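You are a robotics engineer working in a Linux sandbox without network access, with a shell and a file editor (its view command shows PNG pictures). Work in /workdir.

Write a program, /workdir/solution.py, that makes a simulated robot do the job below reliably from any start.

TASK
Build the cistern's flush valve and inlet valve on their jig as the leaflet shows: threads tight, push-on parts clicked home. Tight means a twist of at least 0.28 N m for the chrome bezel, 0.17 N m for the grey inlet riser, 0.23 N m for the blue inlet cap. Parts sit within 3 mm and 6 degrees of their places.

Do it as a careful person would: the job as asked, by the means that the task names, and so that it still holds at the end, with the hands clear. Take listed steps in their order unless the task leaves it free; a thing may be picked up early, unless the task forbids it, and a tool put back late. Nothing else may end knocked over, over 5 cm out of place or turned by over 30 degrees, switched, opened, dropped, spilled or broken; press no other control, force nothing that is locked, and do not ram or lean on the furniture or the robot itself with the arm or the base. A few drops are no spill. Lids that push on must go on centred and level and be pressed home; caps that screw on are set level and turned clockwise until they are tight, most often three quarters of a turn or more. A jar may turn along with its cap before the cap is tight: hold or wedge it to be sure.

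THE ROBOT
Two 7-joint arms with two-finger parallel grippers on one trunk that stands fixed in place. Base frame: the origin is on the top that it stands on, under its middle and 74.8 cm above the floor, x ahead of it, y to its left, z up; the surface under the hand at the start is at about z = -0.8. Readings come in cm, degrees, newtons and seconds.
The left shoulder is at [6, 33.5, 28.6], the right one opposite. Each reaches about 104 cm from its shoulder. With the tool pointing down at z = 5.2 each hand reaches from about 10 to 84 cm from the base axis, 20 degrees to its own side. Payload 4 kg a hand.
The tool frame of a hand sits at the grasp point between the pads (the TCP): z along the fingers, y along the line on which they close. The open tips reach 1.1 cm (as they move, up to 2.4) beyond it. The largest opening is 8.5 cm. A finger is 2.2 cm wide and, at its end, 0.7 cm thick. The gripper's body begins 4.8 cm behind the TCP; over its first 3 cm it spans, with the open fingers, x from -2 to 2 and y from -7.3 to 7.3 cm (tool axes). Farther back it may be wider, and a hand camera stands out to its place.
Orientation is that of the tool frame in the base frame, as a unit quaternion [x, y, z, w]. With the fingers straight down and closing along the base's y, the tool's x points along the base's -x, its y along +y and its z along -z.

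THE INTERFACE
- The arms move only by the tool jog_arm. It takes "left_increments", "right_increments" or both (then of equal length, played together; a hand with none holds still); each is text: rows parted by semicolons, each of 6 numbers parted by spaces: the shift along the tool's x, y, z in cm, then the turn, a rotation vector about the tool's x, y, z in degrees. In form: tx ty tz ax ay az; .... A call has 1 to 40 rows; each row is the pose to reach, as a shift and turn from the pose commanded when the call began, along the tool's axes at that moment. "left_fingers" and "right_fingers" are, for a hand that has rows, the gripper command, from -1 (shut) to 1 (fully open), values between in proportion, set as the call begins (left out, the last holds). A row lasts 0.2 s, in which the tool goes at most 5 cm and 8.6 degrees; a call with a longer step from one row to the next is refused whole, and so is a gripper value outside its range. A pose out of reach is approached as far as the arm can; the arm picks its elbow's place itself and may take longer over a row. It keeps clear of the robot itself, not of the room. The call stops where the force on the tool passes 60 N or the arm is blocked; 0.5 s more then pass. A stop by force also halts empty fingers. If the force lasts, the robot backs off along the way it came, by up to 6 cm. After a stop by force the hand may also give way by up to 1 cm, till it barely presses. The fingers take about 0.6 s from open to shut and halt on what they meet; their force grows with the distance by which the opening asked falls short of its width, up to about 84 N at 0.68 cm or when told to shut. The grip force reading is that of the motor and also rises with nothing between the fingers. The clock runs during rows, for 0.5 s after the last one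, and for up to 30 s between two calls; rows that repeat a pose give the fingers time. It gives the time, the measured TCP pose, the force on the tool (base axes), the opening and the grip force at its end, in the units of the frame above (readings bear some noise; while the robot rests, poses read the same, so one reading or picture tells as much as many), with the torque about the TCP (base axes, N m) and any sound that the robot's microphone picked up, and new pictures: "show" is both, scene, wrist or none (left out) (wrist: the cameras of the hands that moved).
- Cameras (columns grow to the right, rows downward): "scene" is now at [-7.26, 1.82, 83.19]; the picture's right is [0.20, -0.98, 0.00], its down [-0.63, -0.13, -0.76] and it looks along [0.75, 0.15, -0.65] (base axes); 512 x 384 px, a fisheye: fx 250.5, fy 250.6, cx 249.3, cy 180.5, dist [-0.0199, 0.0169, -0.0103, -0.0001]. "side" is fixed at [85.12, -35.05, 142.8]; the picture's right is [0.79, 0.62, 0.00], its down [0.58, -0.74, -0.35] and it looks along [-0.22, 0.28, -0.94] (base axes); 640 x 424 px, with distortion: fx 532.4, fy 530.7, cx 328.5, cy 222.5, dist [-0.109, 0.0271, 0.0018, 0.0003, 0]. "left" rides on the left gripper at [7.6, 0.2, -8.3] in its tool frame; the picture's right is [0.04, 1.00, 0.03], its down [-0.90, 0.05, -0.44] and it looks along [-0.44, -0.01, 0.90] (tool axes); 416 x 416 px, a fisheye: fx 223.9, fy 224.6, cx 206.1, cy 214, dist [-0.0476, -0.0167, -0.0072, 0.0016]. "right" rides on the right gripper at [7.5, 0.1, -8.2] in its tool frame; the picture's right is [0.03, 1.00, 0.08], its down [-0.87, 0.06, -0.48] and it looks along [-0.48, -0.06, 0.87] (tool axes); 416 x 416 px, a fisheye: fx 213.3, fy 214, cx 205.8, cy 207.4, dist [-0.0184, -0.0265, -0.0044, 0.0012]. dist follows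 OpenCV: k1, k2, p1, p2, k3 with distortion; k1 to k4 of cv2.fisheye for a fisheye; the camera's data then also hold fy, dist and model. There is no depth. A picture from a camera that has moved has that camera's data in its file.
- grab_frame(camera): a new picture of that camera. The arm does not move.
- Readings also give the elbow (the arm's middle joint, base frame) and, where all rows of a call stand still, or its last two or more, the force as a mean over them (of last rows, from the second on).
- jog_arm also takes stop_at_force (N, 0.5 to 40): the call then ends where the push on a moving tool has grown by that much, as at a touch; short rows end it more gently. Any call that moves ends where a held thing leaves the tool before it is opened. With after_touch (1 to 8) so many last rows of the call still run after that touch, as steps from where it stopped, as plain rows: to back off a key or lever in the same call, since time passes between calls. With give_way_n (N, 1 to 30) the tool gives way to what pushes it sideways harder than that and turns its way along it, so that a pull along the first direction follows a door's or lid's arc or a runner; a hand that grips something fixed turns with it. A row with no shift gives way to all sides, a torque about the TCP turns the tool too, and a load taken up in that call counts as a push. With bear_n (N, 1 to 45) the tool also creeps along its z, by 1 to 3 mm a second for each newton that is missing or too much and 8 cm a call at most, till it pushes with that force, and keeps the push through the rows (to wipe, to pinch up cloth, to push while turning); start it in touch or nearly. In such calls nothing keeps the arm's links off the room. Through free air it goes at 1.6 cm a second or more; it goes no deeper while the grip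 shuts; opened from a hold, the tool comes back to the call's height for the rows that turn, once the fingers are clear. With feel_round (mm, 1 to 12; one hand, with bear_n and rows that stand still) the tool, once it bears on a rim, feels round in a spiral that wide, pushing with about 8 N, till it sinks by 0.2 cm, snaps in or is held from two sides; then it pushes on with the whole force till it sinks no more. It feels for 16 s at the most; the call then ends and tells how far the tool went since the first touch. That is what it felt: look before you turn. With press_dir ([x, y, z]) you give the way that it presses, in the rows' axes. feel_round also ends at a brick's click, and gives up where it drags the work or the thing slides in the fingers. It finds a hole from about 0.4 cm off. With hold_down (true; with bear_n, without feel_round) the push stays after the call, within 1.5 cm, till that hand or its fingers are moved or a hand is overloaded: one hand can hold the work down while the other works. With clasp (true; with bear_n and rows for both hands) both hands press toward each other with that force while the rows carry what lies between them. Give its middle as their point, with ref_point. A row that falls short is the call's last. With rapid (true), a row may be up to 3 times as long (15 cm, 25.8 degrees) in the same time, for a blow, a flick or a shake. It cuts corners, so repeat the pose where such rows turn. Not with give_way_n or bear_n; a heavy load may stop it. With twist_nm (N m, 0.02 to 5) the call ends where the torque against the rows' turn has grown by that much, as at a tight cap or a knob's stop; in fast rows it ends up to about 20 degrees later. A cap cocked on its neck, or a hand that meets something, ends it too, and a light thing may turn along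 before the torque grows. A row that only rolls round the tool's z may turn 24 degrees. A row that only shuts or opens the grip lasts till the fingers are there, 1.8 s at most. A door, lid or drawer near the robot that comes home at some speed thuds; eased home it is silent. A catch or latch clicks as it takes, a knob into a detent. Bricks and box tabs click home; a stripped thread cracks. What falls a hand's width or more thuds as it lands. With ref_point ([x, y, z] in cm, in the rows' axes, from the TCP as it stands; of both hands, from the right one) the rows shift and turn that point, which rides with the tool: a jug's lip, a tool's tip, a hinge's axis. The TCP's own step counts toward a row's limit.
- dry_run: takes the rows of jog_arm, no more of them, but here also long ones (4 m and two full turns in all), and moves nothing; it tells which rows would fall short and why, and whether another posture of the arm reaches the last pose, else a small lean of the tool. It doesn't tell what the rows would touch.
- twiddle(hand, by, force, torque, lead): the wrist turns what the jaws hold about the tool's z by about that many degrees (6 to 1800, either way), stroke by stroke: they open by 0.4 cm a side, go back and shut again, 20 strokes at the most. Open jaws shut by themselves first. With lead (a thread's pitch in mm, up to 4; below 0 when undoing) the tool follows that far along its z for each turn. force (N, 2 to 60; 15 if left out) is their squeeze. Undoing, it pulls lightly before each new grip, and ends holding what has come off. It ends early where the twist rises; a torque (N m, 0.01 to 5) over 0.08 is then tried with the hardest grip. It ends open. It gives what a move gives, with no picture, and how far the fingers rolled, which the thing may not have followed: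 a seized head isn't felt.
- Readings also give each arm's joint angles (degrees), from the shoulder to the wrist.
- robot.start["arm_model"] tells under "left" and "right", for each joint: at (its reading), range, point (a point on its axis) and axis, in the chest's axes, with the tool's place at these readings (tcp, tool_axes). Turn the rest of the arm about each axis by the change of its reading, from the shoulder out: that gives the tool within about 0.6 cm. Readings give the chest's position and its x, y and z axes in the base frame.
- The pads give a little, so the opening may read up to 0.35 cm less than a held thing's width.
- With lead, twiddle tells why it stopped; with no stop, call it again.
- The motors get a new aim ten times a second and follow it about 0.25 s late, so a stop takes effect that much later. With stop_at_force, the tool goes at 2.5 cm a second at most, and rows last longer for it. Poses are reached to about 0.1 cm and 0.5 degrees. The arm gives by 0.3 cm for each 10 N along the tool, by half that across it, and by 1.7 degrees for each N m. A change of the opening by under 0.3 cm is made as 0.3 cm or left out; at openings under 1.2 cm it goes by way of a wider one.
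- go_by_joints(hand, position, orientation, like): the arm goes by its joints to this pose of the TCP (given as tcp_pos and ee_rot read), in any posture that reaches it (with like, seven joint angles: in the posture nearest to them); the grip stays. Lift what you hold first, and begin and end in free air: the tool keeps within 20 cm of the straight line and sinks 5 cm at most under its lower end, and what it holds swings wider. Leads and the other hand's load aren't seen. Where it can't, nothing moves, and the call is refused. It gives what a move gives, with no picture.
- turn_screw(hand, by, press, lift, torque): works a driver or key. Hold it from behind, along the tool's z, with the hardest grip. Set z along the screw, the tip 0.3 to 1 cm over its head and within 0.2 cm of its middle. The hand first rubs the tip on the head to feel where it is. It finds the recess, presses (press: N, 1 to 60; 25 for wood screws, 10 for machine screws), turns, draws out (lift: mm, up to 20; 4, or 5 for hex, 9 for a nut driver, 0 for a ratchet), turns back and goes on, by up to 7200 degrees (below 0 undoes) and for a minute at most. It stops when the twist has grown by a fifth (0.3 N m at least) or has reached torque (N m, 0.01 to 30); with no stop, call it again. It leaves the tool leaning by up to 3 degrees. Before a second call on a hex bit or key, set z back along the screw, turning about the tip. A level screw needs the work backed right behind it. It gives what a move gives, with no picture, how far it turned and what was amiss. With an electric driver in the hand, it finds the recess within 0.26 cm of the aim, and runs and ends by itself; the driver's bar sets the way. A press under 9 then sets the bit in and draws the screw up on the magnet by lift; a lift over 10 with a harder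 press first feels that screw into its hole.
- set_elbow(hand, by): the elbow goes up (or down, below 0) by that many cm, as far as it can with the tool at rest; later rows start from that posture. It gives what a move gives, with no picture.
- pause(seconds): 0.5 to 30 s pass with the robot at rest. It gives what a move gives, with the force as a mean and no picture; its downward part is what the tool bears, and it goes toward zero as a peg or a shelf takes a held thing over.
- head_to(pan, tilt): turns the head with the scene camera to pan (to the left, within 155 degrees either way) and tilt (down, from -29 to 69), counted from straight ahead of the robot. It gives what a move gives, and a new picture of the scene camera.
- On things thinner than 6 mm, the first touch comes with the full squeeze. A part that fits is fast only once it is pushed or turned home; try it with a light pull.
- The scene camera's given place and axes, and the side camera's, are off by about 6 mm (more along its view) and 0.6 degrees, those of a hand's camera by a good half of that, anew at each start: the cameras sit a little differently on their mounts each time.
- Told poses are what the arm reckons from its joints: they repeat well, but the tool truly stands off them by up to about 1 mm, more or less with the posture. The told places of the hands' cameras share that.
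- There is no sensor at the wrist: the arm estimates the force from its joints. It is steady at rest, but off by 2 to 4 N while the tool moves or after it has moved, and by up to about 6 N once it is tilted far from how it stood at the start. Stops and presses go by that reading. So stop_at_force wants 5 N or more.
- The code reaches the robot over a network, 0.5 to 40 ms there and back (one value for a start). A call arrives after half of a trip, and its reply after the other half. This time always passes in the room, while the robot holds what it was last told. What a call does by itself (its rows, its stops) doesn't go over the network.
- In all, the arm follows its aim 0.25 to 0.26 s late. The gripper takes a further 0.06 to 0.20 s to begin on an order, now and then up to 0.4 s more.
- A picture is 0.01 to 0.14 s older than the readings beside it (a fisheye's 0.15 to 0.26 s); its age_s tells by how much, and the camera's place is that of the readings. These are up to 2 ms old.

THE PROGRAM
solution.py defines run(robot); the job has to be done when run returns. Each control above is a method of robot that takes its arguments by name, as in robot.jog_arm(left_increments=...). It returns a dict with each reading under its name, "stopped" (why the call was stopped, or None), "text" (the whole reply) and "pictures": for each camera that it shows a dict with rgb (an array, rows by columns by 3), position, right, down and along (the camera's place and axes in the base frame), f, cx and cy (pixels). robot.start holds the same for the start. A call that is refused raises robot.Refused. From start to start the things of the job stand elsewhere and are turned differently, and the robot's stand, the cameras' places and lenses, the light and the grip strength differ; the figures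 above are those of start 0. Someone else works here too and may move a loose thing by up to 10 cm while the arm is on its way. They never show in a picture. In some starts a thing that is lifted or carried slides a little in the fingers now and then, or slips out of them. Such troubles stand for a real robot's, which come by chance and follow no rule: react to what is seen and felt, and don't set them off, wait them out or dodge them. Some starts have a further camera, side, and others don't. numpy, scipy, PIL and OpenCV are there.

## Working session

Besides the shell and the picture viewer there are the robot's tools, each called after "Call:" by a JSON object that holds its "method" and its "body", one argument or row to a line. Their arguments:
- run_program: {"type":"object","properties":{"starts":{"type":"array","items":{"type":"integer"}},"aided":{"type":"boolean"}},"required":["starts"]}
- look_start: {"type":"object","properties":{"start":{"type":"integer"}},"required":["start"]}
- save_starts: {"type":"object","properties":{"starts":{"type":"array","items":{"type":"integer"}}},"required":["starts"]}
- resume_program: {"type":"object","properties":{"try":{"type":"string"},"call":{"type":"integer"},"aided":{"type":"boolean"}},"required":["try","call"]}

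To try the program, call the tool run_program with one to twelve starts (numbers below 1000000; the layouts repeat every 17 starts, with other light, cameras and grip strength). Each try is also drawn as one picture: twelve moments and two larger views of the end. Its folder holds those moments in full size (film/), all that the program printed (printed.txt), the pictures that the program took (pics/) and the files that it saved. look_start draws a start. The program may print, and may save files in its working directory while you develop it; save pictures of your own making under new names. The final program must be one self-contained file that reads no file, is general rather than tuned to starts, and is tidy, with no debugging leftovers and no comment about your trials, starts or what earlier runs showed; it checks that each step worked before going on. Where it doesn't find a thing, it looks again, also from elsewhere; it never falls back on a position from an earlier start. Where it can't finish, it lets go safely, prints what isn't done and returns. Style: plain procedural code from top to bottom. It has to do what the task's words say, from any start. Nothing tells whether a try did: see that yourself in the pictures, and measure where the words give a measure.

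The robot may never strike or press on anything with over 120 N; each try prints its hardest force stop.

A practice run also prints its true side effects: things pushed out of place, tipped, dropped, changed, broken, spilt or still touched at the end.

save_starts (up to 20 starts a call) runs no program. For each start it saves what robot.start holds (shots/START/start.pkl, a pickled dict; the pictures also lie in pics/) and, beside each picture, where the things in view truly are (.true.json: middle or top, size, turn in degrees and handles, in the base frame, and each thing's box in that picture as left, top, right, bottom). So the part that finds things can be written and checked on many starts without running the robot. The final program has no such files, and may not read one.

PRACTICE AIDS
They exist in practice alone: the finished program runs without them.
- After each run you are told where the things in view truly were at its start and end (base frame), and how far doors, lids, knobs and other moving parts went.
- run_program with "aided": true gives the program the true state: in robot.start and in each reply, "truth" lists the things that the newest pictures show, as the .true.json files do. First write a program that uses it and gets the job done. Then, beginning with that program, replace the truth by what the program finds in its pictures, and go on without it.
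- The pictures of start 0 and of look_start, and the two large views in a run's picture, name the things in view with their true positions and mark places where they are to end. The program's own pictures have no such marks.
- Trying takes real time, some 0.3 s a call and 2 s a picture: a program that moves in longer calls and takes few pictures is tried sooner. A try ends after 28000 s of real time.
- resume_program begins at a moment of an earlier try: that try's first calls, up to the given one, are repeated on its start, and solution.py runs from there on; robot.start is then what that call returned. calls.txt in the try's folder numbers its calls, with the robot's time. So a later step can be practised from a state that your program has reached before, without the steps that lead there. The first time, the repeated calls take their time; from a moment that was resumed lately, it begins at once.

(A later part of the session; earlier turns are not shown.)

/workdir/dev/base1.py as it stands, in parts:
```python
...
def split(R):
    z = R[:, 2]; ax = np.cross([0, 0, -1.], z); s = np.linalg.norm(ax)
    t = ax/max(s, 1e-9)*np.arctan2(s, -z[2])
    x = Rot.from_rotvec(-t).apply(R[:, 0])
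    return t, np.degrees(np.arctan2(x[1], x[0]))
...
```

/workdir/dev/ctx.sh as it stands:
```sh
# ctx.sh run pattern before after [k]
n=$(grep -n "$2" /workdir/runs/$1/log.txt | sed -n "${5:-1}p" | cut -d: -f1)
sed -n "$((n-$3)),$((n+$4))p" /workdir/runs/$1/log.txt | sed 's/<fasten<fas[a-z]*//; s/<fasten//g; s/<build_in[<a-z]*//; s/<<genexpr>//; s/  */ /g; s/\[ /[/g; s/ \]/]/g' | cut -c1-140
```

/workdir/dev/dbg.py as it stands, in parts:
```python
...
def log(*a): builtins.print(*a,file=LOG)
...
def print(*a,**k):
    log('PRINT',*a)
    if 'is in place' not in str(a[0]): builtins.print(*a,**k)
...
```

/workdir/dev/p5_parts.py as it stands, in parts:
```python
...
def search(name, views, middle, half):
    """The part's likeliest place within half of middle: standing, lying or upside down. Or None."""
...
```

Call:
{"method": "run_program", "body": {
  "starts": [1015,1016,1017,1018,1019,1020,1021,1022,1023,1024,1025,1026]
}}

```text
start 1015: the program ran to its end; ended at 1754 s after 1263 calls; force stops 0; side effects: none; picture: runs/044_start1015/film.png
truly, at the start (base frame, cm): black base gasket middle [71.4, 30.7, -0.2]; red flush seal middle [98.7, 22.9, -0.2]; white overflow tube middle [52.6, 13.3, 4.3], turned -113.0 degrees; blue float middle [39.0, 9.7, 1.1], turned -65.0 degrees; green centre button middle [68.3, 4.4, 1.8], turned 21.0 degrees; black float cup middle [24.7, 4.1, 1.3], turned 148.0 degrees; yellow inlet filter middle [25.3, -3.4, 1.0], turned -122.0 degrees; orange diaphragm middle [19.5, 23.0, -0.2], turned -111.0 degrees; grey valve seat middle [59.4, 23.3, 1.5], turned -134.0 degrees; white valve tower middle [81.3, 16.2, 2.1], turned -134.0 degrees; chrome bezel middle [53.9, -4.0, 0.4], turned -52.0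 degrees; teal ring button middle [84.2, 30.7, 0.1], turned -66.0 degrees; grey inlet riser middle [28.4, -10.4, 7.5], turned -167.0 degrees; blue inlet cap middle [51.3, 25.6, 1.0], turned 60.0 degrees; leaflet middle [60.4, -21.7, 12.4], turned -166.0 degrees
truly, at the end (base frame, cm): black base gasket middle [51.8, 5.8, 3.0]; red flush seal middle [51.9, 5.7, 4.6]; white overflow tube middle [52.0, 5.6, 8.3], turned -52.0 degrees; blue float middle [52.0, 5.7, 7.0], turned -143.0 degrees; green centre button middle [51.8, 5.7, 15.5], turned 69.0 degrees; black float cup middle [43.2, 3.6, 9.2], turned 133.0 degrees; yellow inlet filter middle [43.2, 3.7, 13.6], turned -68.0 degrees; grey valve seat middle [51.9, 5.6, 2.7], turned 131.0 degrees; white valve tower middle [51.9, 5.6, 9.7], turned 60.0 degrees; chrome bezel middle [51.9, 5.6, 15.1], turned -23.0 degrees; teal ring button middle [51.9, 5.6, 16.2], turned 78.0 degrees; grey inlet riser middle [43.2, 3.7, 7.5], turned -5.0 degrees; blue inlet cap middle [43.2, 3.7, 14.3], turned 72.0 degrees
At the bezel: it is not tight yet.

start 1016: the program ran to its end; ended at 1963 s after 1354 calls; force stops 0; side effects: none; picture: runs/044_start1016/film.png
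truly, at the start (base frame, cm): black base gasket middle [57.3, 7.9, 0.0]; red flush seal middle [48.1, 0.0, 0.0]; white overflow tube middle [55.0, -21.7, 4.6], turned -41.0 degrees; blue float middle [2.2, -10.8, 1.3], turned 167.0 degrees; green centre button middle [65.9, 9.9, 2.0], turned 75.0 degrees; black float cup middle [68.6, -35.4, 1.5], turned 172.0 degrees; yellow inlet filter middle [15.7, -8.8, 0.5], turned 164.0 degrees; orange diaphragm middle [28.3, -1.8, 0.1], turned 136.0 degrees; grey valve seat middle [33.7, -22.8, 1.7], turned -102.0 degrees; white valve tower middle [44.3, -21.2, 2.4], turned 161.0 degrees; chrome bezel middle [82.6, -23.4, 0.7], turned -37.0 degrees; teal ring button middle [16.0, -4.7, 0.3], turned -73.0 degrees; grey inlet riser middle [18.8, -18.2, 7.8], turned 170.0 degrees; blue inlet cap middle [21.4, -13.7, 1.2], turned 122.0 degrees; leaflet middle [41.3, -40.9, 13.0], turned 168.0 degrees
truly, at the end (base frame, cm): black base gasket middle [46.6, -12.6, 3.2]; white overflow tube middle [46.5, -12.4, 8.6], turned -8.0 degrees; blue float middle [46.6, -12.4, 7.3], turned 110.0 degrees; green centre button middle [46.6, -12.3, 15.8], turned 73.0 degrees; black float cup middle [37.7, -10.9, 9.5], turned -92.0 degrees; yellow inlet filter middle [37.7, -10.8, 13.9], turned -51.0 degrees; orange diaphragm middle [37.7, -10.8, 15.3], turned 116.0 degrees; grey valve seat middle [46.6, -12.4, 3.0], turned -30.0 degrees; white valve tower middle [46.6, -12.3, 10.0], turned 79.0 degrees; chrome bezel middle [46.6, -12.3, 15.4], turned -138.0 degrees; teal ring button middle [46.6, -12.3, 16.6], turned -48.0 degrees; grey inlet riser middle [37.8, -10.8, 7.8], turned -7.0 degrees; blue inlet cap middle [37.8, -10.8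, 14.6], turned 100.0 degrees
At the tower: the tower is not where it was.
At the bezel: the bezel slipped out of the fingers.

start 1017: the program ran to its end; ended at 1783 s after 1265 calls; force stops 0; side effects: none; picture: runs/044_start1017/film.png
truly, at the start (base frame, cm): black base gasket middle [34.3, -23.6, -0.4]; red flush seal middle [43.2, 2.9, -0.4]; white overflow tube middle [18.8, -6.7, 4.4], turned 127.0 degrees; blue float middle [10.4, -4.7, 1.0], turned 142.0 degrees; green centre button middle [37.3, -0.9, 1.7], turned -136.0 degrees; black float cup middle [45.6, -16.8, 1.2], turned -84.0 degrees; yellow inlet filter middle [55.0, -26.8, 0.9], turned -84.0 degrees; orange diaphragm middle [53.1, -19.3, -0.3], turned 73.0 degrees; grey valve seat middle [38.9, -15.1, 1.4], turned 115.0 degrees; white valve tower middle [19.5, 19.3, 2.1], turned -179.0 degrees; chrome bezel middle [17.9, 0.5, 0.3], turned -16.0 degrees; teal ring button middle [60.2, -15.9, 0.0], turned -101.0 degrees; grey inlet riser middle [72.4, -4.0, 7.7], turned -14.0 degrees; blue inlet cap middle [67.8, -17.0, 0.9], turned -9.0 degrees; leaflet middle [62.6, 17.8, 11.6], turned -18.0 degrees
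truly, at the end (base frame, cm): black base gasket middle [44.3, -7.6, 3.0]; red flush seal middle [44.2, -7.5, 4.7]; white overflow tube middle [44.2, -7.5, 8.6], turned 140.0 degrees; blue float middle [44.2, -7.5, 7.2], turned -154.0 degrees; green centre button middle [44.2, -7.5, 16.1], turned 163.0 degrees; black float cup middle [53.2, -9.8, 9.5], turned -29.0 degrees; yellow inlet filter middle [53.3, -9.9, 14.0], turned -119.0 degrees; orange diaphragm middle [53.3, -9.9, 15.5], turned 19.0 degrees; grey valve seat middle [44.2, -7.6, 2.7], turned 69.0 degrees; white valve tower middle [44.1, -7.5, 10.0], turned -151.0 degrees; chrome bezel middle [44.1, -7.5, 15.6], turned -146.0 degrees; teal ring button middle [44.1, -7.5, 16.8], turned -80.0 degrees; grey inlet riser middle [53.2, -9.9, 7.7], turned 16.0 degrees; blue inlet cap middle [53.2, -9.9, 14.8], turned -142.0 degrees
At the seal: the fingers do not hold the seal.
At the ring: the ring is not where it was.

start 1018: the program ran to its end; ended at 1736 s after 1232 calls; force stops 0; side effects: none; picture: runs/044_start1018/film.png
truly, at the start (base frame, cm): black base gasket middle [68.0, 9.5, -0.1]; red flush seal middle [29.8, 6.9, -0.1]; white overflow tube middle [61.4, -2.0, 4.6], turned -5.0 degrees; blue float middle [32.7, -16.0, 1.3], turned -7.0 degrees; green centre button middle [65.5, 8.9, 2.7], turned 129.0 degrees; black float cup middle [50.1, 4.4, 1.5], turned -84.0 degrees; yellow inlet filter middle [36.4, -1.5, 1.9], turned 162.0 degrees; orange diaphragm middle [64.1, -7.6, -0.1], turned 95.0 degrees; grey valve seat middle [35.3, 12.5, 1.7], turned -119.0 degrees; white valve tower middle [85.4, 6.2, 2.4], turned 75.0 degrees; chrome bezel middle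 [51.3, -13.0, 0.6], turned -88.0 degrees; teal ring button middle [16.1, 3.7, 0.2], turned -108.0 degrees; grey inlet riser middle [20.7, -14.6, 8.0], turned 178.0 degrees; blue inlet cap middle [14.4, -24.2, 1.1], turned -25.0 degrees; leaflet middle [43.4, -31.3, 12.1], turned 180.0 degrees
truly, at the end (base frame, cm): black base gasket middle [47.4, -4.8, 3.3]; red flush seal middle [47.4, -4.9, 4.9]; white overflow tube middle [47.4, -4.8, 8.9], turned -2.0 degrees; blue float middle [47.4, -4.9, 7.5], turned 14.0 degrees; green centre button middle [47.4, -4.8, 16.4], turned 79.0 degrees; black float cup middle [38.1, -4.6, 9.8], turned 97.0 degrees; yellow inlet filter middle [38.1, -4.6, 14.4], turned 165.0 degrees; orange diaphragm middle [38.1, -4.6, 15.8], turned 74.0 degrees; grey valve seat middle [47.4, -4.9, 3.0], turned -119.0 degrees; white valve tower middle [47.4, -4.9, 10.3], turned 150.0 degrees; chrome bezel middle [47.4, -4.9, 15.9], turned -45.0 degrees; teal ring button middle [47.4, -4.9, 17.2], turned -133.0 degrees; grey inlet riser middle [38.1, -4.6, 8.0], turned 56.0 degrees; blue inlet cap middle [38.1, -4.6, 15.1], turned 155.0 degrees

start 1019: the program ran to its end; ended at 1594 s after 1151 calls; force stops 0; side effects: none; picture: runs/044_start1019/film.png
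truly, at the start (base frame, cm): black base gasket middle [10.0, -4.0, -0.2]; red flush seal middle [17.0, -13.5, -0.2]; white overflow tube middle [12.2, 17.5, 4.4], turned -32.0 degrees; blue float middle [24.3, -18.0, 1.1], turned -13.0 degrees; green centre button middle [10.8, 6.1, 1.8], turned 0.0 degrees; black float cup middle [-1.1, 17.4, 1.3], turned 90.0 degrees; yellow inlet filter middle [34.9, -25.7, 1.0], turned 53.0 degrees; orange diaphragm middle [39.2, -26.9, -0.2], turned -28.0 degrees; grey valve seat middle [51.8, -5.9, 1.5], turned 55.0 degrees; white valve tower middle [20.5, 1.9, 2.2], turned 49.0 degrees; chrome bezel middle [33.2, 5.6, 0.4], turned -72.0 degrees; teal ring button middle [42.3, -1.7, 0.1], turned -56.0 degrees; grey inlet riser middle [60.7, -16.2, 7.6], turned -38.0 degrees; blue inlet cap middle [31.5, -33.8, 1.0], turned 31.0 degrees; leaflet middle [64.7, 6.3, 11.9], turned -38.0 degrees
truly, at the end (base frame, cm): black base gasket middle [33.2, -8.3, 3.0]; red flush seal middle [33.3, -8.3, 4.7]; white overflow tube middle [33.4, -8.3, 8.5], turned -28.0 degrees; blue float middle [33.3, -8.3, 7.1], turned -4.0 degrees; green centre button middle [33.2, -8.3, 15.8], turned -23.0 degrees; black float cup middle [40.6, -13.8, 9.4], turned -30.0 degrees; yellow inlet filter middle [40.5, -13.9, 13.8], turned 28.0 degrees; orange diaphragm middle [40.5, -13.8, 15.2], turned -15.0 degrees; grey valve seat middle [33.3, -8.3, 2.7], turned 0.0 degrees; white valve tower middle [33.3, -8.3, 9.8], turned 24.0 degrees; chrome bezel middle [33.3, -8.3, 15.3], turned 127.0 degrees; teal ring button middle [33.3, -8.3, 16.5], turned -90.0 degrees; grey inlet riser middle [40.5, -13.9, 7.6], turned -131.0 degrees; blue inlet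 cap middle [40.5, -13.9, 14.5], turned 142.0 degrees

start 1020: the program ran to its end; ended at 2265 s after 1499 calls; force stops 0; side effects: none; picture: runs/044_start1020/film.png
truly, at the start (base frame, cm): black base gasket middle [36.0, -11.6, -0.5]; red flush seal middle [46.4, 11.6, -0.5]; white overflow tube middle [37.0, 3.8, 4.2], turned -126.0 degrees; blue float middle [20.7, -8.1, 0.9], turned 81.0 degrees; green centre button middle [65.0, 15.1, 0.1], turned 13.0 degrees; black float cup middle [69.4, 12.6, 1.1], turned -52.0 degrees; yellow inlet filter middle [62.4, -7.1, 0.8], turned 159.0 degrees; orange diaphragm middle [76.2, -6.3, -0.4], turned 134.0 degrees; grey valve seat middle [47.5, -6.6, 1.3], turned -80.0 degrees; white valve tower middle [15.6, 8.8, 2.0], turned 21.0 degrees; chrome bezel middle [96.5, 20.6, 0.2], turned 35.0 degrees; teal ring button middle [52.8, -14.4, -0.1], turned -126.0 degrees; grey inlet riser middle [79.1, 17.9, 7.5], turned 4.0 degrees; blue inlet cap middle [77.9, 4.1, 0.8], turned 86.0 degrees; leaflet middle [59.6, 33.1, 12.4], turned 10.0 degrees
truly, at the end (base frame, cm): black base gasket middle [53.5, 5.6, 2.8]; red flush seal middle [53.6, 5.5, 4.5]; white overflow tube middle [53.5, 5.5, 8.4], turned -115.0 degrees; blue float middle [53.6, 5.6, 7.0], turned 123.0 degrees; green centre button middle [53.6, 5.6, 15.8], turned 51.0 degrees; black float cup middle [62.8, 6.2, 9.3], turned -101.0 degrees; yellow inlet filter middle [62.6, 6.2, 13.8], turned -177.0 degrees; orange diaphragm middle [62.7, 6.2, 15.2], turned -18.0 degrees; grey valve seat middle [53.5, 5.6, 2.6], turned -70.0 degrees; white valve tower middle [53.6, 5.6, 9.8], turned -19.0 degrees; chrome bezel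 middle [53.6, 5.6, 15.3], turned 61.0 degrees; teal ring button middle [53.6, 5.6, 16.6], turned -130.0 degrees; grey inlet riser middle [62.7, 6.2, 7.5], turned -138.0 degrees; blue inlet cap middle [62.7, 6.2, 14.5], turned -155.0 degrees
At the button: the button is not where it was.
At the riser: it is not tight yet.

start 1021: the program ran to its end; ended at 1944 s after 1327 calls; force stops 0; side effects: none; picture: runs/044_start1021/film.png
truly, at the start (base frame, cm): black base gasket middle [38.3, -13.7, -0.4]; red flush seal middle [16.2, 26.5, -0.4]; white overflow tube middle [21.9, 10.9, 4.1], turned -35.0 degrees; blue float middle [30.4, 25.8, 0.9], turned -93.0 degrees; green centre button middle [43.8, 1.0, 1.5], turned 151.0 degrees; black float cup middle [17.2, -6.6, 1.1], turned 90.0 degrees; yellow inlet filter middle [26.2, -32.0, 0.7], turned 76.0 degrees; orange diaphragm middle [25.0, -20.6, -0.4], turned 47.0 degrees; grey valve seat middle [45.3, 28.1, 1.3], turned -49.0 degrees; white valve tower middle [28.5, 41.2, 1.9], turned -47.0 degrees; chrome bezel middle [45.4, 39.2, 0.2], turned 86.0 degrees; teal ring button middle [32.1, -22.1, -0.1], turned 90.0 degrees; grey inlet riser middle [42.4, -27.4, 7.2], turned -86.0 degrees; blue inlet cap middle [13.8, -18.6, 0.7], turned 144.0 degrees; leaflet middle [60.0, -12.4, 12.9], turned -90.0 degrees
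truly, at the end (base frame, cm): black base gasket middle [30.2, -1.6, 2.7]; red flush seal middle [30.2, -1.8, 4.4]; white overflow tube middle [30.3, -1.8, 8.1], turned -47.0 degrees; blue float middle [30.2, -1.8, 6.8], turned -37.0 degrees; green centre button middle [30.3, -1.6, 15.2], turned 155.0 degrees; black float cup middle [30.9, -10.6, 8.9], turned 59.0 degrees; yellow inlet filter middle [30.9, -10.5, 13.3], turned 47.0 degrees; orange diaphragm middle [30.9, -10.5, 14.7], turned 3.0 degrees; grey valve seat middle [30.3, -1.7, 2.5], turned 130.0 degrees; white valve tower middle [30.3, -1.6, 9.4], turned 12.0 degrees; chrome bezel middle [30.3, -1.6, 14.7], turned 167.0 degrees; teal ring button middle [30.3, -1.6, 15.9], turned 133.0 degrees; grey inlet riser middle [30.8, -10.6, 7.2], turned -151.0 degrees; blue inlet cap middle [30.8, -10.6, 14.0], turned -126.0 degrees
At the seat: the seat slipped out of the fingers.
At the ring: the fingers do not hold the ring.

start 1022: the program ran to its end; ended at 1843 s after 1268 calls; force stops 0; side effects: none; picture: runs/044_start1022/film.png
truly, at the start (base frame, cm): black base gasket middle [56.8, 12.3, -0.2]; red flush seal middle [72.2, 18.2, -0.2]; white overflow tube middle [40.6, -8.2, 4.6], turned -113.0 degrees; blue float middle [76.2, -16.0, 1.2], turned 132.0 degrees; green centre button middle [45.6, 0.4, 2.7], turned -165.0 degrees; black float cup middle [57.4, -11.6, 1.4], turned -170.0 degrees; yellow inlet filter middle [35.8, 3.3, 1.0], turned -97.0 degrees; orange diaphragm middle [30.3, -3.1, -0.1], turned 90.0 degrees; grey valve seat middle [45.8, 13.9, 1.6], turned 9.0 degrees; white valve tower middle [73.0, 27.0, 2.3], turned 148.0 degrees; chrome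 bezel middle [85.0, -3.2, 0.5], turned -59.0 degrees; teal ring button middle [34.4, 22.4, 0.2], turned -13.0 degrees; grey inlet riser middle [27.4, -13.5, 7.9], turned -176.0 degrees; blue inlet cap middle [18.1, 20.4, 1.0], turned -69.0 degrees; leaflet middle [42.8, -30.9, 12.7], turned -176.0 degrees
truly, at the end (base frame, cm): black base gasket middle [53.0, -1.3, 3.2]; red flush seal middle [53.1, -1.4, 4.9]; white overflow tube middle [53.1, -1.3, 8.9], turned -75.0 degrees; blue float middle [53.1, -1.3, 7.5], turned -86.0 degrees; green centre button middle [53.1, -1.3, 16.4], turned -162.0 degrees; black float cup middle [43.8, -1.9, 9.7], turned -94.0 degrees; yellow inlet filter middle [43.7, -2.0, 14.4], turned -77.0 degrees; orange diaphragm middle [43.7, -2.0, 15.8], turned -108.0 degrees; grey valve seat middle [53.1, -1.3, 2.9], turned -27.0 degrees; white valve tower middle [53.1, -1.3, 10.3], turned -6.0 degrees; chrome bezel middle [53.1, -1.3, 15.9], turned -141.0 degrees; teal ring button middle [53.1, -1.3, 17.2], turned -43.0 degrees; grey inlet riser middle [43.7, -1.9, 8.0], turned -172.0 degrees; blue inlet cap middle [43.7, -1.9, 15.1], turned 12.0 degrees
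At the tower: the tower slipped out of the fingers.
At the diaphragm: the diaphragm slipped out of the fingers.

start 1023: the program ran to its end; ended at 1638 s after 1204 calls; force stops 0; side effects: none; picture: runs/044_start1023/film.png
truly, at the start (base frame, cm): black base gasket middle [17.8, -11.6, 0.1]; red flush seal middle [45.9, -4.0, 0.1]; white overflow tube middle [25.3, -14.4, 4.8], turned -117.0 degrees; blue float middle [58.7, 18.3, 1.5], turned 134.0 degrees; green centre button middle [30.0, -9.8, 2.9], turned 168.0 degrees; black float cup middle [23.6, 31.7, 1.7], turned -77.0 degrees; yellow inlet filter middle [53.5, -32.0, 1.3], turned -53.0 degrees; orange diaphragm middle [23.0, -16.4, 0.1], turned 75.0 degrees; grey valve seat middle [20.0, -1.5, 1.9], turned -162.0 degrees; white valve tower middle [43.0, 37.1, 2.6], turned -46.0 degrees; chrome bezel middle [25.2, 4.9, 0.8], turned -18.0 degrees; teal ring button middle [13.2, 8.8, 0.4], turned 30.0 degrees; grey inlet riser middle [44.3, -29.3, 8.2], turned -90.0 degrees; blue inlet cap middle [47.1, -45.8, 1.3], turned 73.0 degrees; leaflet middle [59.7, -7.6, 12.2], turned -95.0 degrees
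truly, at the end (base frame, cm): black base gasket middle [33.7, -2.7, 3.4]; red flush seal middle [33.8, -2.9, 5.1]; white overflow tube middle [33.7, -2.9, 9.1], turned -34.0 degrees; blue float middle [33.7, -2.8, 7.7], turned 30.0 degrees; green centre button middle [33.8, -2.8, 16.6], turned 87.0 degrees; black float cup middle [33.8, -12.2, 10.0], turned 153.0 degrees; yellow inlet filter middle [33.7, -12.2, 14.6], turned -95.0 degrees; orange diaphragm middle [33.7, -12.2, 16.1], turned 113.0 degrees; grey valve seat middle [33.7, -2.8, 3.2], turned -127.0 degrees; white valve tower middle [33.7, -2.8, 10.5], turned -15.0 degrees; chrome bezel middle [33.7, -2.8, 16.1], turned -180.0 degrees; teal ring button middle [33.7, -2.8, 17.4], turned -2.0 degrees; grey inlet riser middle [33.8, -12.2, 8.2], turned 90.0 degrees; blue inlet cap middle [33.8, -12.2, 15.3], turned 21.0 degrees
At the seal: it lay askew and is checked again.

start 1024: the program ran to its end; ended at 1612 s after 1163 calls; force stops 0; side effects: none; picture: runs/044_start1024/film.png
truly, at the start (base frame, cm): black base gasket middle [41.1, -25.6, 0.1]; red flush seal middle [55.8, -18.9, 0.1]; white overflow tube middle [47.7, -24.5, 4.8], turned 7.0 degrees; blue float middle [66.6, 3.0, 1.5], turned -180.0 degrees; green centre button middle [58.4, -8.3, 2.2], turned -15.0 degrees; black float cup middle [23.8, -1.4, 1.7], turned -108.0 degrees; yellow inlet filter middle [30.4, -7.2, 1.3], turned -89.0 degrees; orange diaphragm middle [20.0, -28.6, 0.1], turned 151.0 degrees; grey valve seat middle [69.1, -11.4, 1.9], turned 135.0 degrees; white valve tower middle [48.0, -1.0, 2.6], turned 73.0 degrees; chrome bezel middle [88.3, -21.1, 0.8], turned 37.0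 degrees; teal ring button middle [33.8, 3.2, 0.4], turned -177.0 degrees; grey inlet riser middle [19.0, -16.7, 8.2], turned 167.0 degrees; blue inlet cap middle [16.1, -5.4, 1.3], turned 72.0 degrees; leaflet middle [45.0, -41.4, 12.6], turned 168.0 degrees
truly, at the end (base frame, cm): black base gasket middle [47.1, -12.3, 3.5]; red flush seal middle [47.2, -12.2, 5.2]; white overflow tube middle [47.3, -12.3, 9.1], turned 34.0 degrees; blue float middle [47.3, -12.2, 7.7], turned 150.0 degrees; green centre button middle [47.2, -12.2, 16.7], turned -48.0 degrees; black float cup middle [38.0, -10.2, 10.0], turned -68.0 degrees; yellow inlet filter middle [38.0, -10.2, 14.6], turned -155.0 degrees; orange diaphragm middle [38.0, -10.2, 16.1], turned 114.0 degrees; grey valve seat middle [47.2, -12.3, 3.2], turned -171.0 degrees; white valve tower middle [47.2, -12.2, 10.5], turned 77.0 degrees; chrome bezel middle [47.2, -12.2, 16.2], turned -47.0 degrees; teal ring button middle [47.2, -12.2, 17.5], turned 163.0 degrees; grey inlet riser middle [38.0, -10.2, 8.2], turned 75.0 degrees; blue inlet cap middle [38.0, -10.2, 15.4], turned -134.0 degrees

start 1025: the program ran to its end; ended at 1648 s after 1192 calls; force stops 0; side effects: none; picture: runs/044_start1025/film.png
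truly, at the start (base frame, cm): black base gasket middle [66.5, 0.9, -0.1]; red flush seal middle [54.0, -24.7, -0.1]; white overflow tube middle [71.5, -18.0, 4.6], turned -35.0 degrees; blue float middle [84.0, -4.0, 1.2], turned -142.0 degrees; green centre button middle [34.0, -19.8, 1.9], turned 64.0 degrees; black float cup middle [18.6, -0.5, 1.4], turned 173.0 degrees; yellow inlet filter middle [19.8, 5.4, 1.1], turned 122.0 degrees; orange diaphragm middle [4.5, -9.6, -0.1], turned 178.0 degrees; grey valve seat middle [81.6, -14.4, 1.6], turned -111.0 degrees; white valve tower middle [55.1, 4.8, 2.3], turned 108.0 degrees; chrome bezel middle [62.1, -16.5, 0.6], turned -64.0 degrees; teal ring button middle [44.6, 2.2, 0.2], turned 173.0 degrees; grey inlet riser middle [21.5, -19.1, 7.9], turned 169.0 degrees; blue inlet cap middle [34.2, -0.6, 1.1], turned 37.0 degrees; leaflet middle [43.1, -39.6, 13.8], turned 174.0 degrees
truly, at the end (base frame, cm): black base gasket middle [49.3, -13.7, 3.2]; red flush seal middle [49.5, -13.7, 4.9]; white overflow tube middle [49.5, -13.6, 8.8], turned -15.0 degrees; blue float middle [49.5, -13.6, 7.4], turned -80.0 degrees; green centre button middle [49.4, -13.7, 16.2], turned 107.0 degrees; black float cup middle [40.3, -12.0, 9.7], turned -132.0 degrees; yellow inlet filter middle [40.3, -12.0, 14.2], turned 36.0 degrees; orange diaphragm middle [40.3, -12.0, 15.7], turned 129.0 degrees; grey valve seat middle [49.4, -13.7, 2.9], turned 3.0 degrees; white valve tower middle [49.4, -13.7, 10.2], turned 142.0 degrees; chrome bezel middle [49.4, -13.7, 15.7], turned 151.0 degrees; teal ring button middle [49.4, -13.7, 17.0], turned 164.0 degrees; grey inlet riser middle [40.3, -11.9, 7.9], turned 139.0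 degrees; blue inlet cap middle [40.3, -11.9, 14.9], turned 129.0 degrees
At the float: the float slipped out of the fingers.

start 1026: the program ran to its end; ended at 1726 s after 1207 calls; force stops 0; side effects: none; picture: runs/044_start1026/film.png
truly, at the start (base frame, cm): black base gasket middle [30.5, -24.6, 0.1]; red flush seal middle [48.7, -15.7, 0.1]; white overflow tube middle [39.6, 29.1, 4.9], turned 25.0 degrees; blue float middle [31.8, 36.6, 1.5], turned 28.0 degrees; green centre button middle [34.2, 21.1, 0.7], turned -80.0 degrees; black float cup middle [34.5, 3.6, 1.7], turned 63.0 degrees; yellow inlet filter middle [57.6, -39.3, 1.3], turned 114.0 degrees; orange diaphragm middle [16.3, 13.9, 0.1], turned 20.0 degrees; grey valve seat middle [25.3, -15.8, 1.9], turned -73.0 degrees; white valve tower middle [12.3, -7.7, 2.6], turned 125.0 degrees; chrome bezel middle [61.2, -29.2, 0.8], turned -149.0 degrees; teal ring button middle [20.7, 23.8, 0.4], turned 45.0 degrees; grey inlet riser middle [52.6, -28.8, 8.3], turned -75.0 degrees; blue inlet cap middle [44.4, -33.6, 1.3], turned -70.0 degrees; leaflet middle [62.6, -1.8, 12.5], turned -67.0 degrees
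truly, at the end (base frame, cm): black base gasket middle [35.6, -5.8, 3.5]; red flush seal middle [35.6, -5.9, 5.2]; white overflow tube middle [35.7, -6.0, 9.2], turned -23.0 degrees; blue float middle [35.7, -6.0, 7.8], turned 17.0 degrees; green centre button middle [35.6, -5.9, 16.8], turned 171.0 degrees; black float cup middle [38.1, -15.1, 10.1], turned -31.0 degrees; orange diaphragm middle [38.1, -15.1, 16.2], turned -1.0 degrees; grey valve seat middle [35.6, -5.9, 3.2], turned -79.0 degrees; white valve tower middle [35.6, -5.9, 10.6], turned -71.0 degrees; chrome bezel middle [35.6, -5.9, 16.3], turned 136.0 degrees; teal ring button middle [35.6, -5.9, 17.6], turned 10.0 degrees; grey inlet riser middle [38.1, -15.1, 8.3], turned 144.0 degrees; blue inlet cap middle [38.1, -15.1, 15.5], turned -137.0 degrees
At the float: the fingers do not hold the float.
At the button: the fingers do not hold the button.
```

```bash
cd /workdir/dev; cat > tw.py <<'E'
import sys,re,glob
for d in sorted(glob.glob('/workdir/runs/%s_start*'%sys.argv[1])):
    L=open(d+'/log.txt').read().split('\n'); tw=[]; out=[]; snd=[]
    for a,b in zip(L,L[1:]):
        if 'set_fingers<turn_once' in b: tw.append(float(re.search(r'Tz(\S+)',a)[1])-float(re.search(r'Tz(\S+)',b)[1]))
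        if 'HEARD' in b: snd.append(re.search('snap|pop|thud|crack|$',b)[0] or b[b.index('HEARD'):])
        if b.startswith('PRINT') and tw: out.append(b.split()[2 if 'in place' in b else 3][:5]+('' if 'in place' in b else '!')+' %d '%len(tw)+' '.join('%.2f'%t for t in tw[-(4 if 'in place' in b else 20):])); tw=[]
    print(d[-4:],' | '.join(out).replace('0.','.'),''.join(s[0] for s in snd))
E
python3 tw.py 044; for s in 1017 1021 1026; do grep -B6 "do not hold" ../runs/044_start$s/log.txt | cut -c1-130; done; grep -B1 -A22 "tower is not where" ../runs/044_start1016/log.txt | grep -v go_j | cut -c1-130;  grep "sight tower" ../runs/044_start1016/log.txt; grep "sight ring" ../runs/044_start1017/log.txt; grep "sight button" ../runs/044_start1020/log.txt
```

```text
1015 bezel! 10 .01 .01 .00 .03 .01 -.02 .30 .04 .00 -.01 | bezel 3 .54 .54 .73 | riser 7 .00 -.01 .00 .44 | cap 10 .45 .47 .46 .66 sspspspspss
1016 bezel 9 .04 .04 .31 1.01 | riser 7 .01 .02 .01 .67 | cap 8 .02 .01 .01 .52 sspss
1017 bezel 9 .02 .05 .03 .90 | riser 9 .02 .00 .01 .70 | cap 9 -.02 .02 .39 .62 sspss
1018 bezel 9 .01 .01 .53 .77 | riser 9 .03 .02 .01 .48 | cap 11 .36 .39 .49 .53 sspss
1019 bezel 7 .03 .04 .04 .99 | riser 8 .04 .00 .01 .82 | cap 8 .02 .02 .37 .60 sspss
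1020 bezel 11 .61 .56 .28 .82 | riser! 16 .00 .01 .02 -.13 .02 .03 .05 .02 .27 .18 .13 .22 .18 .16 .23 .10 | riser 7 .16 .35 .30 .26 | cap 10 .31 .36 .34 .48 sspss
1021 bezel 10 .04 .01 .33 .75 | riser 10 .03 .13 .33 .46 | cap 10 .01 -.02 .40 .55 sspss
1022 bezel 11 .02 .27 .58 .66 | riser 9 -.01 .11 .31 .51 | cap 9 .01 .01 .02 .59 stsst
1023 bezel 9 .04 .01 .02 1.03 | riser 7 -.01 .01 .00 .57 | cap 10 .02 .24 .49 .60 sspss
1024 bezel 10 .38 .60 .59 .68 | riser 10 -.01 -.01 .39 .54 | cap 10 .38 .47 .50 .58 sspss
1025 bezel 7 .01 -.01 .11 .76 | riser 8 .00 .01 .03 .44 | cap 7 .01 -.03 .01 .56 sspss
1026 bezel 8 .04 .04 .03 .86 | riser 7 .03 .02 -.02 .53 | cap 9 -.01 .02 .48 .75 ssst
   creep<pick<build_in t337 r [43.17  2.84  1.23]  F [-1.3 -0.4 -0.4] Tz0.09 w 5.73 0.0 e[3 0 3]  
   creep<pick<build_in t338 r [43.19  2.86  1.2 ]  F [-0.6 -1.3  1.2] Tz0.10 w 5.73 0.4 e[ 5  2 15]  
   glide<pick<build_in t338 r [43.1   2.79  1.53]  F [ 0.4  0.3 -0.8] Tz-0.12 w 5.73 0.0 e[-4 -5 -3]  
   set_fingers<pick<build_in< t339 r [43.11  2.8   1.57]  F [-0.4  0.  -0.2] Tz-0.10 w 3.36 0.1 e[-3 -4  1]  
   wait<look<pick<build_in<pe t340 r [43.11  2.8   1.57]  F [-0.5  0.1 -0.2] Tz-0.10 w 3.36 0.9 e[-3 -4  1]  
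 load seal [-0.02 -0.06  2.33] moved [-0.07 -0.06 -0.  ] [0.03 0.   0.  ] score 0.49
PRINT At the seal: the fingers do not hold the seal.
 sight ring [-0.02 -0.06 -0.  ] [0. 0. 1.] score 0.88
   glide<pick<build_in t1060 l [ 32.05 -22.16   4.4 ]  F [ 1.1 -0.1  0.7] Tz-0.01 w 6.04 0.1 e[ 1  1 -3]  
   glide<lower<pick t1062 l [ 32.07 -22.16   2.  ]  F [0.5 0.1 0.2] Tz-0.10 w 6.04 0.0 e[ 3  1 -3]  
   set_fingers<pick<build_in< t1063 l [ 32.07 -22.16   2.02]  F [0.5 0.  0.1] Tz-0.09 w 3.24 0.1 e[ 3  1 -1]  
   wait<look<pick<build_in<pe t1064 l [ 32.07 -22.16   2.02]  F [ 0.4 -0.1  0. ] Tz-0.10 w 3.24 0.0 e[ 3  1 -1]  
 load ring [-0.01  0.    2.88] moved [-0.  0. -0.] [-0.  0. -0.] score 0.05
PRINT At the ring: the fingers do not hold the ring.
 sight float [ 0.02 -0.01  0.01] [0. 0. 1.] score 0.78
   glide<pick<build_in t451 l [31.75 36.59  8.76]  F [ 1.4 -0.6  1.4] Tz0.12 w 6.04 0.0 e[ 0 -6  1]  
   glide<lower<pick t454 l [31.76 36.59  4.18]  F [ 1.3 -0.8  0.2] Tz0.08 w 6.04 0.0 e[ 1 -6  3]  
   set_fingers<pick<build_in< t455 l [31.76 36.59  4.17]  F [ 1.3 -0.9  0.2] Tz0.06 w 3.24 0.1 e[ 1 -6  2]  
   wait<look<pick<build_in<pe t456 l [31.76 36.59  4.17]  F [ 1.3 -0.8  0.3] Tz0.09 w 3.24 0.1 e[ 1 -6  2]  
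 load float [0.02 0.01 4.55] moved [-0.    0.01 -0.  ] [ 0.01 -0.   -0.  ] score 0.10
PRINT At the float: the fingers do not hold the float.
--
   glide<pick<build_in t1023 r [17.95 -0.19 10.97]  F [ 0.7 -2.5  0.1] Tz0.06 w 3.83 0.1 e[ 4 -4  2]  
   glide<lower<pick t1026 r [17.94 -0.15  5.46]  F [ 1.8 -1.9  0.9] Tz0.13 w 3.83 0.1 e[3 0 1]  
   set_fingers<pick<build_in< t1027 r [17.94 -0.14  5.44]  F [ 1.8 -2.1  0.8] Tz0.11 w 1.96 35.3 e[ 3  1 -1]  
   wait<look<pick<build_in<pe t1028 r [17.94 -0.14  5.45]  F [ 1.8 -2.1  0.8] Tz0.12 w 1.96 35.7 e[3 1 0]  
 load button [ 0.   -0.02  5.82] moved [ 0.03 -0.02  0.  ] [0.03 0.01 0.  ] score 0.56
   pick<build_in<persist t1030 r [17.93 -0.18 12.96]  F [ 2.3 -2.1 -1.5] Tz-0.02 w 1.96 0.3 e[ 2 -3  1]  
PRINT At the button: the fingers do not hold the button.
 sight tower [-11.24   4.12   0.  ] [ 0.95 -0.32  0.  ] score 0.13
PRINT At the tower: the tower is not where it was.
   back_off<draw_back<recover t707 l [ 43.34 -20.88  10.4 ]  F [-1.8 -1.6  0.1] Tz0.34 w 7.33 0.0 e[ 1 -4 -1]  
   glide<look_around<find_aga t708 l [ 43.38 -20.75  17.55]  F [-0.6 -2.4 -0.1] Tz0.24 w 7.33 0.1 e[ 0 11  0]  
   set_fingers<look_around<fi t710 l [ 43.36 -20.8   17.58]  F [-0.2 -2.4  0.1] Tz0.23 w 8.51 0.0 e[-2  6  3]  
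   set_fingers<look_around<fi t710 r [ 42.37 -23.15  66.11]  F [-0.1 -1.3 -0.2] Tz0.20 w 8.51 0.0 e[-4 -3  0]  
   wait<look<close_ups<views_ t725 r [ 45.34 -13.84  20.23]  F [-0.2 -1.1  1.1] Tz0.04 w 8.51 0.1 e[2 3 0]  
   wait<look<close_ups<views_ t737 r [ 39.66 -22.94  14.62]  F [-2.2  1.5  0.6] Tz-0.05 w 8.51 0.1 e[3 1 3]  
   wait<look<close_ups<views_ t748 r [ 48.15 -25.77  14.62]  F [-0.3 -0.7  1.3] Tz-0.12 w 8.51 0.1 e[1 1 3]  
 at_home tower NO
   set_fingers<pick<put_aside t758 l [42.39 23.13 66.08]  F [-0.6 -1.7  0.6] Tz0.14 w 7.33 0.2 e[-1 -4 -2]  
   wait<look<pick<put_aside<b t772 l [ 51.02 -25.85  10.51]  F [-0.4 -1.1  0.9] Tz0.00 w 7.33 0.0 e[-4 -1  6]  
 sight tower [-11.24   4.12   0.  ] [ 0.95 -0.32  0.  ] score 0.13
 sight tower [-0.22  0.01  0.  ] [-0.78  0.63  0.  ] score 0.77
 sight tower [ 0.11  0.13 -0.  ] [0. 0. 1.] score 0.72
 sight ring [-0.02  0.03  0.  ] [0. 0. 1.] score 0.01
 sight ring [ 0.02 -0.    0.  ] [0. 0. 1.] score 0.86
 sight button [-0.06  0.   -0.  ] [ 0.23 -0.97  0.  ] score 0.75
 sight button [ 3.89 -3.42 -0.  ] [-0.72  0.69  0.  ] score 0.20
 sight button [-0.04  0.    0.  ] [ 0.72 -0.7   0.  ] score 0.72
 sight button [ 0.02  0.11 -0.  ] [0. 0. 1.] score 0.74
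```

View /workdir/runs/044_start1023/film.png

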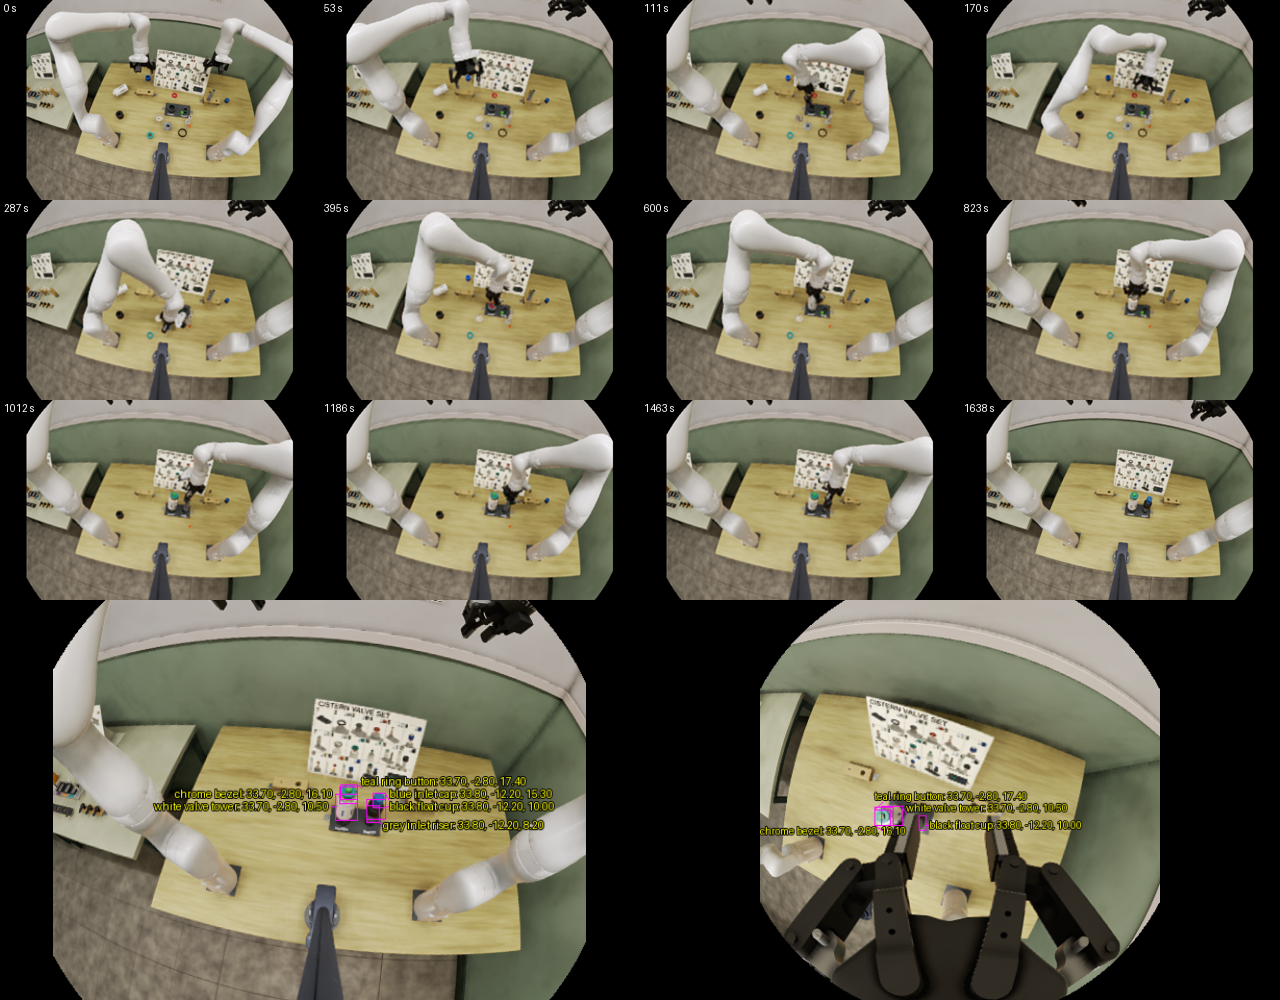

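```bash
cd /workdir/dev; for s in 1015 1016 1017 1018 1019 1020 1021 1022 1023 1024 1025 1026; do echo "== $s"; grep "HEARD" ../runs/044_start$s/log.txt | sed 's/  */ /g; s/e\[.*HEARD//' | cut -c1-175 | tail -n +3; done; sh ctx.sh 044_start1018 "pop" 12 6
```

```text
== 1015
 go_joints<turn_once<screw< t714 l [51.95 5.7 16.82] F [-2.2 -2. 10.6] Tz0.12 w 4.98 32.1  pop
 set_fingers<turn_once<scre t716 l [51.91 5.74 16.83] F [ 0.2 -0.6 1.6] Tz0.11 w 6.08 0.2  snap
 go_joints<turn_once<screw< t886 l [52.01 5.92 16.33] F [ 0.3 -1.1 1.1] Tz0.05 w 4.98 18.4  pop
 set_fingers<turn_once<scre t888 l [52.05 5.93 16.31] F [ 1.1 -1.2 2.3] Tz0.02 w 6.08 0.0  snap
 go_joints<turn_once<screw< t902 l [51.95 5.88 16.36] F [ 0.7 -2.2 4.5] Tz0.06 w 4.98 17.7  pop
 set_fingers<turn_once<scre t904 l [51.93 5.88 16.36] F [ 1.4 -0.9 2.2] Tz0.07 w 6.08 0.1  snap
 go_joints<turn_once<screw< t917 l [51.97 5.88 16.33] F [ 0.1 -1.3 1.4] Tz0.06 w 5.05 23.1  pop
 bear_down<push_until_click t933 l [52.01 5.78 13.7 ] F [-2.9 0.4 29.1] Tz0.01 w 5.4 77.3  snap
 bear_down<push_until_click t1089 r [51.88 5.67 19.3 ] F [ 0. 0.1 11.9] Tz-0.03 w 2.7 0.4  snap
== 1016
 go_joints<turn_once<screw< t1008 r [ 46.79 -12.35 17.31] F [-4. -2.8 11.5] Tz0.06 w 5.09 36.0  pop
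 set_fingers<turn_once<scre t1011 r [ 46.77 -12.35 17.31] F [-1.4 -1.6 0.1] Tz0.07 w 6.16 0.1  snap
 bear_down<push_until_click t1260 l [ 46.62 -12.38 19.63] F [-0.6 0.1 39.3] Tz0.03 w 2.7 4.5  snap
== 1017
 go_joints<turn_once<screw< t724 r [44.22 -7.49 17.33] F [ 2.6 -1. 8.8] Tz0.05 w 5.18 36.4  pop
 set_fingers<turn_once<scre t727 r [44.18 -7.48 17.33] F [ 1.6 -0.1 0.5] Tz0.07 w 6.34 0.3  snap
 bear_down<push_until_click t1009 r [44.1 -7.51 19.93] F [-0.4 -2.5 21. ] Tz0.16 w 2.75 2.4  snap
== 1018
 go_joints<turn_once<screw< t706 l [47.55 -4.91 17.69] F [-0.7 4.4 9.6] Tz-0.03 w 5.25 31.5  pop
 set_fingers<turn_once<scre t708 l [47.55 -4.92 17.69] F [1.4 2.2 0. ] Tz-0.07 w 6.36 0.1  snap
 bear_down<push_until_click t953 r [47.41 -4.77 20.29] F [-0.4 0.2 33.3] Tz0.05 w 2.74 9.8  snap
== 1019
 go_joints<turn_once<screw< t734 r [33.37 -8.28 17. ] F [-1.1 -1.7 11.2] Tz0.15 w 5.16 34.2  pop
 set_fingers<turn_once<scre t736 r [33.35 -8.29 17.01] F [ 0.4 -1.3 -1.7] Tz0.11 w 6.17 0.1  snap
 bear_down<push_until_click t913 r [33.23 -8.37 19.6 ] F [ 0.2 -1.9 21.8] Tz0.04 w 2.68 1.4  snap
== 1020
 go_joints<turn_once<screw< t715 l [53.51 5.56 17.08] F [-2.1 2.3 7.9] Tz-0.17 w 5.12 19.9  pop
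 set_fingers<turn_once<scre t718 l [53.51 5.55 17.08] F [-0.5 0.7 0.6] Tz-0.09 w 6.29 0.1  snap
 bear_down<push_until_click t917 r [53.65 5.56 19.58] F [-2. -4.5 25.7] Tz-0.08 w 2.84 3.0  snap
== 1021
 go_joints<turn_once<screw< t854 l [30.26 -1.77 16.51] F [-0.9 -0.1 9.9] Tz-0.05 w 4.92 17.5  pop
 set_fingers<turn_once<scre t856 l [30.26 -1.73 16.51] F [ 0.4 -0.3 0.2] Tz-0.13 w 6.04 0.0  snap
 bear_down<push_until_click t1152 l [30.22 -1.7 19.01] F [-1.9 1.2 26.7] Tz0.06 w 2.48 7.0  snap
== 1022
 bear_down<push_until_click t678 r [53.15 -1.29 18.38] F [ 0.5 -1.8 27.8] Tz0.02 w 2.16 1.6  snap
 bear_down<push_until_click t1046 r [53.16 -1.31 20.25] F [ 1.1 -3.3 21.6] Tz0.00 w 2.79 1.1  snap
 go_joints<route<travel<put t1474 l [36.51 -2.85 24.11] d[-7.21 -0.96 6.26] F [2.6 0.9 1.2] Tz-0.04 w 1.65 0.1  thud, thud
== 1023
 go_joints<turn_once<screw< t677 r [33.81 -2.71 17.98] F [ 0.3 -2. 9. ] Tz0.13 w 5.33 20.5  pop
 set_fingers<turn_once<scre t679 r [33.81 -2.72 17.98] F [ 0.4 -0.2 -1.3] Tz0.12 w 6.35 0.1  snap
 bear_down<push_until_click t922 r [33.76 -2.83 20.6 ] F [ 0.7 -1.4 16.9] Tz0.06 w 2.85 0.4  snap
== 1024
 go_joints<turn_once<screw< t657 r [ 47.22 -12.39 17.94] F [-2. -0.1 8.6] Tz0.24 w 5.32 36.8  pop
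 set_fingers<turn_once<scre t660 r [ 47.2 -12.39 17.93] F [-0.6 -0.7 -0.2] Tz0.21 w 6.38 0.1  snap
 bear_down<push_until_click t907 r [ 47.26 -12.32 20.5 ] F [-1.4 -0.2 39.3] Tz-0.03 w 2.81 4.6  snap
== 1025
 go_joints<turn_once<screw< t778 r [ 49.46 -13.63 17.5 ] F [-0.8 -2.8 12. ] Tz-0.16 w 5.25 32.1  pop
 set_fingers<turn_once<scre t780 r [ 49.44 -13.65 17.5 ] F [-0.2 -0.6 1.3] Tz-0.04 w 6.37 0.2  snap
 bear_down<push_until_click t952 r [ 49.42 -13.75 20.07] F [-0.1 -0.3 37.9] Tz-0.04 w 2.69 11.2  snap
== 1026
 bear_down<push_until_click t975 r [35.6 -5.93 20.69] F [ 0.9 -1.6 26.8] Tz0.05 w 2.68 3.8  snap
 set_fingers<release<let_go t1031 r [17.92 -0.21 12.94] F [ 2.2 -2.2 -0.9] Tz-0.01 w 2.76 0.0  thud
 at_home bezel [0.07 -0.06 0.4] [-0.79 1.81 56.97] score 0.61
 back_off<draw_back<put_in t691 l [47.57 -4.93 22.83] F [0.9 1.4 -0.9] Tz-0.03 w 8.51 0.1 e[0 2 0] 
 set_fingers<go_over<screw< t692 l [47.57 -4.93 22.83] F [0.9 1.4 -0.9] Tz-0.03 w 8.51 0.0 e[0 0 0] 
 go_joints<route<travel<go_ t696 l [47.46 -4.79 22.49] F [3. 2.4 1.6] Tz-0.02 w 8.51 0.1 e[1 4 1] 
 wait<look<go_over<screw<fa t697 l [47.46 -4.8 22.49] F [3. 2.3 1.6] Tz-0.02 w 8.51 0.1 e[1 3 1] 
 home bezel [0.07 -0.01 -0.] score 0.57
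 glide<screw t699 l [47.5 -4.84 17.68] F [0.7 2.4 -0.1] Tz-0.01 w 6.33 0.0 e[-2 0 1] 
 go_joints<screw t699 l [47.5 -4.84 17.71] F [0.7 2.4 -0.2] Tz-0.01 w 6.33 0.1 e[-2 0 4] 
 set_fingers<screw<f t701 l [47.5 -4.85 17.72] F [0.6 2.3 0.1] Tz0.01 w 5.25 32.1 e[-2 -1 5] 
 bear_down<turn_once<screw t701 l [47.51 -4.85 17.72] F [-0.2 3.1 4.6] Tz0.02 w 5.25 31.6 e[-1 0 35] 
 bear_down<turn_once<screw t702 l [47.52 -4.86 17.72] F [-1.4 4. 9.5] Tz0.03 w 5.25 31.7 e[3 -3 60] 
 go_joints<turn_once<screw< t704 l [47.52 -4.88 17.71] F [-1.6 3.8 9.] Tz0.05 w 5.25 31.9 e[3 -5 59] 
 go_joints<turn_once<screw< t706 l [47.55 -4.91 17.69] F [-0.7 4.4 9.6] Tz-0.03 w 5.25 31.5 e[6 -8 57] HEARD pop
 turn_once<screw t707 l [47.55 -4.91 17.69] F [0.4 3.5 5.2] Tz-0.07 w 5.25 31.7 e[4 -5 34] 
 set_fingers<turn_once<scre t708 l [47.55 -4.92 17.69] F [1.4 2.2 0.] Tz-0.07 w 6.36 0.1 e[4 -6 34] HEARD snap
 go_joints<screw t711 l [47.51 -4.87 17.71] F [0.5 0.4 0.5] Tz-0.01 w 6.36 0.0 e[-1 -2 4] 
 set_fingers<screw<f t713 l [47.49 -4.86 17.68] F [0.5 0.5 0.6] Tz-0.03 w 5.22 18.8 e[-3 -1 1] 
 bear_down<turn_once<screw t713 l [47.5 -4.87 17.68] F [-0.4 1.3 5.1] Tz-0.04 w 5.22 19.6 e[-2 -3 31] 
 bear_down<turn_once<screw t714 l [47.5 -4.86 17.67] F [-1.2 1.4 10.] Tz-0.01 w 5.22 19.9 e[1 -5 55] 
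```

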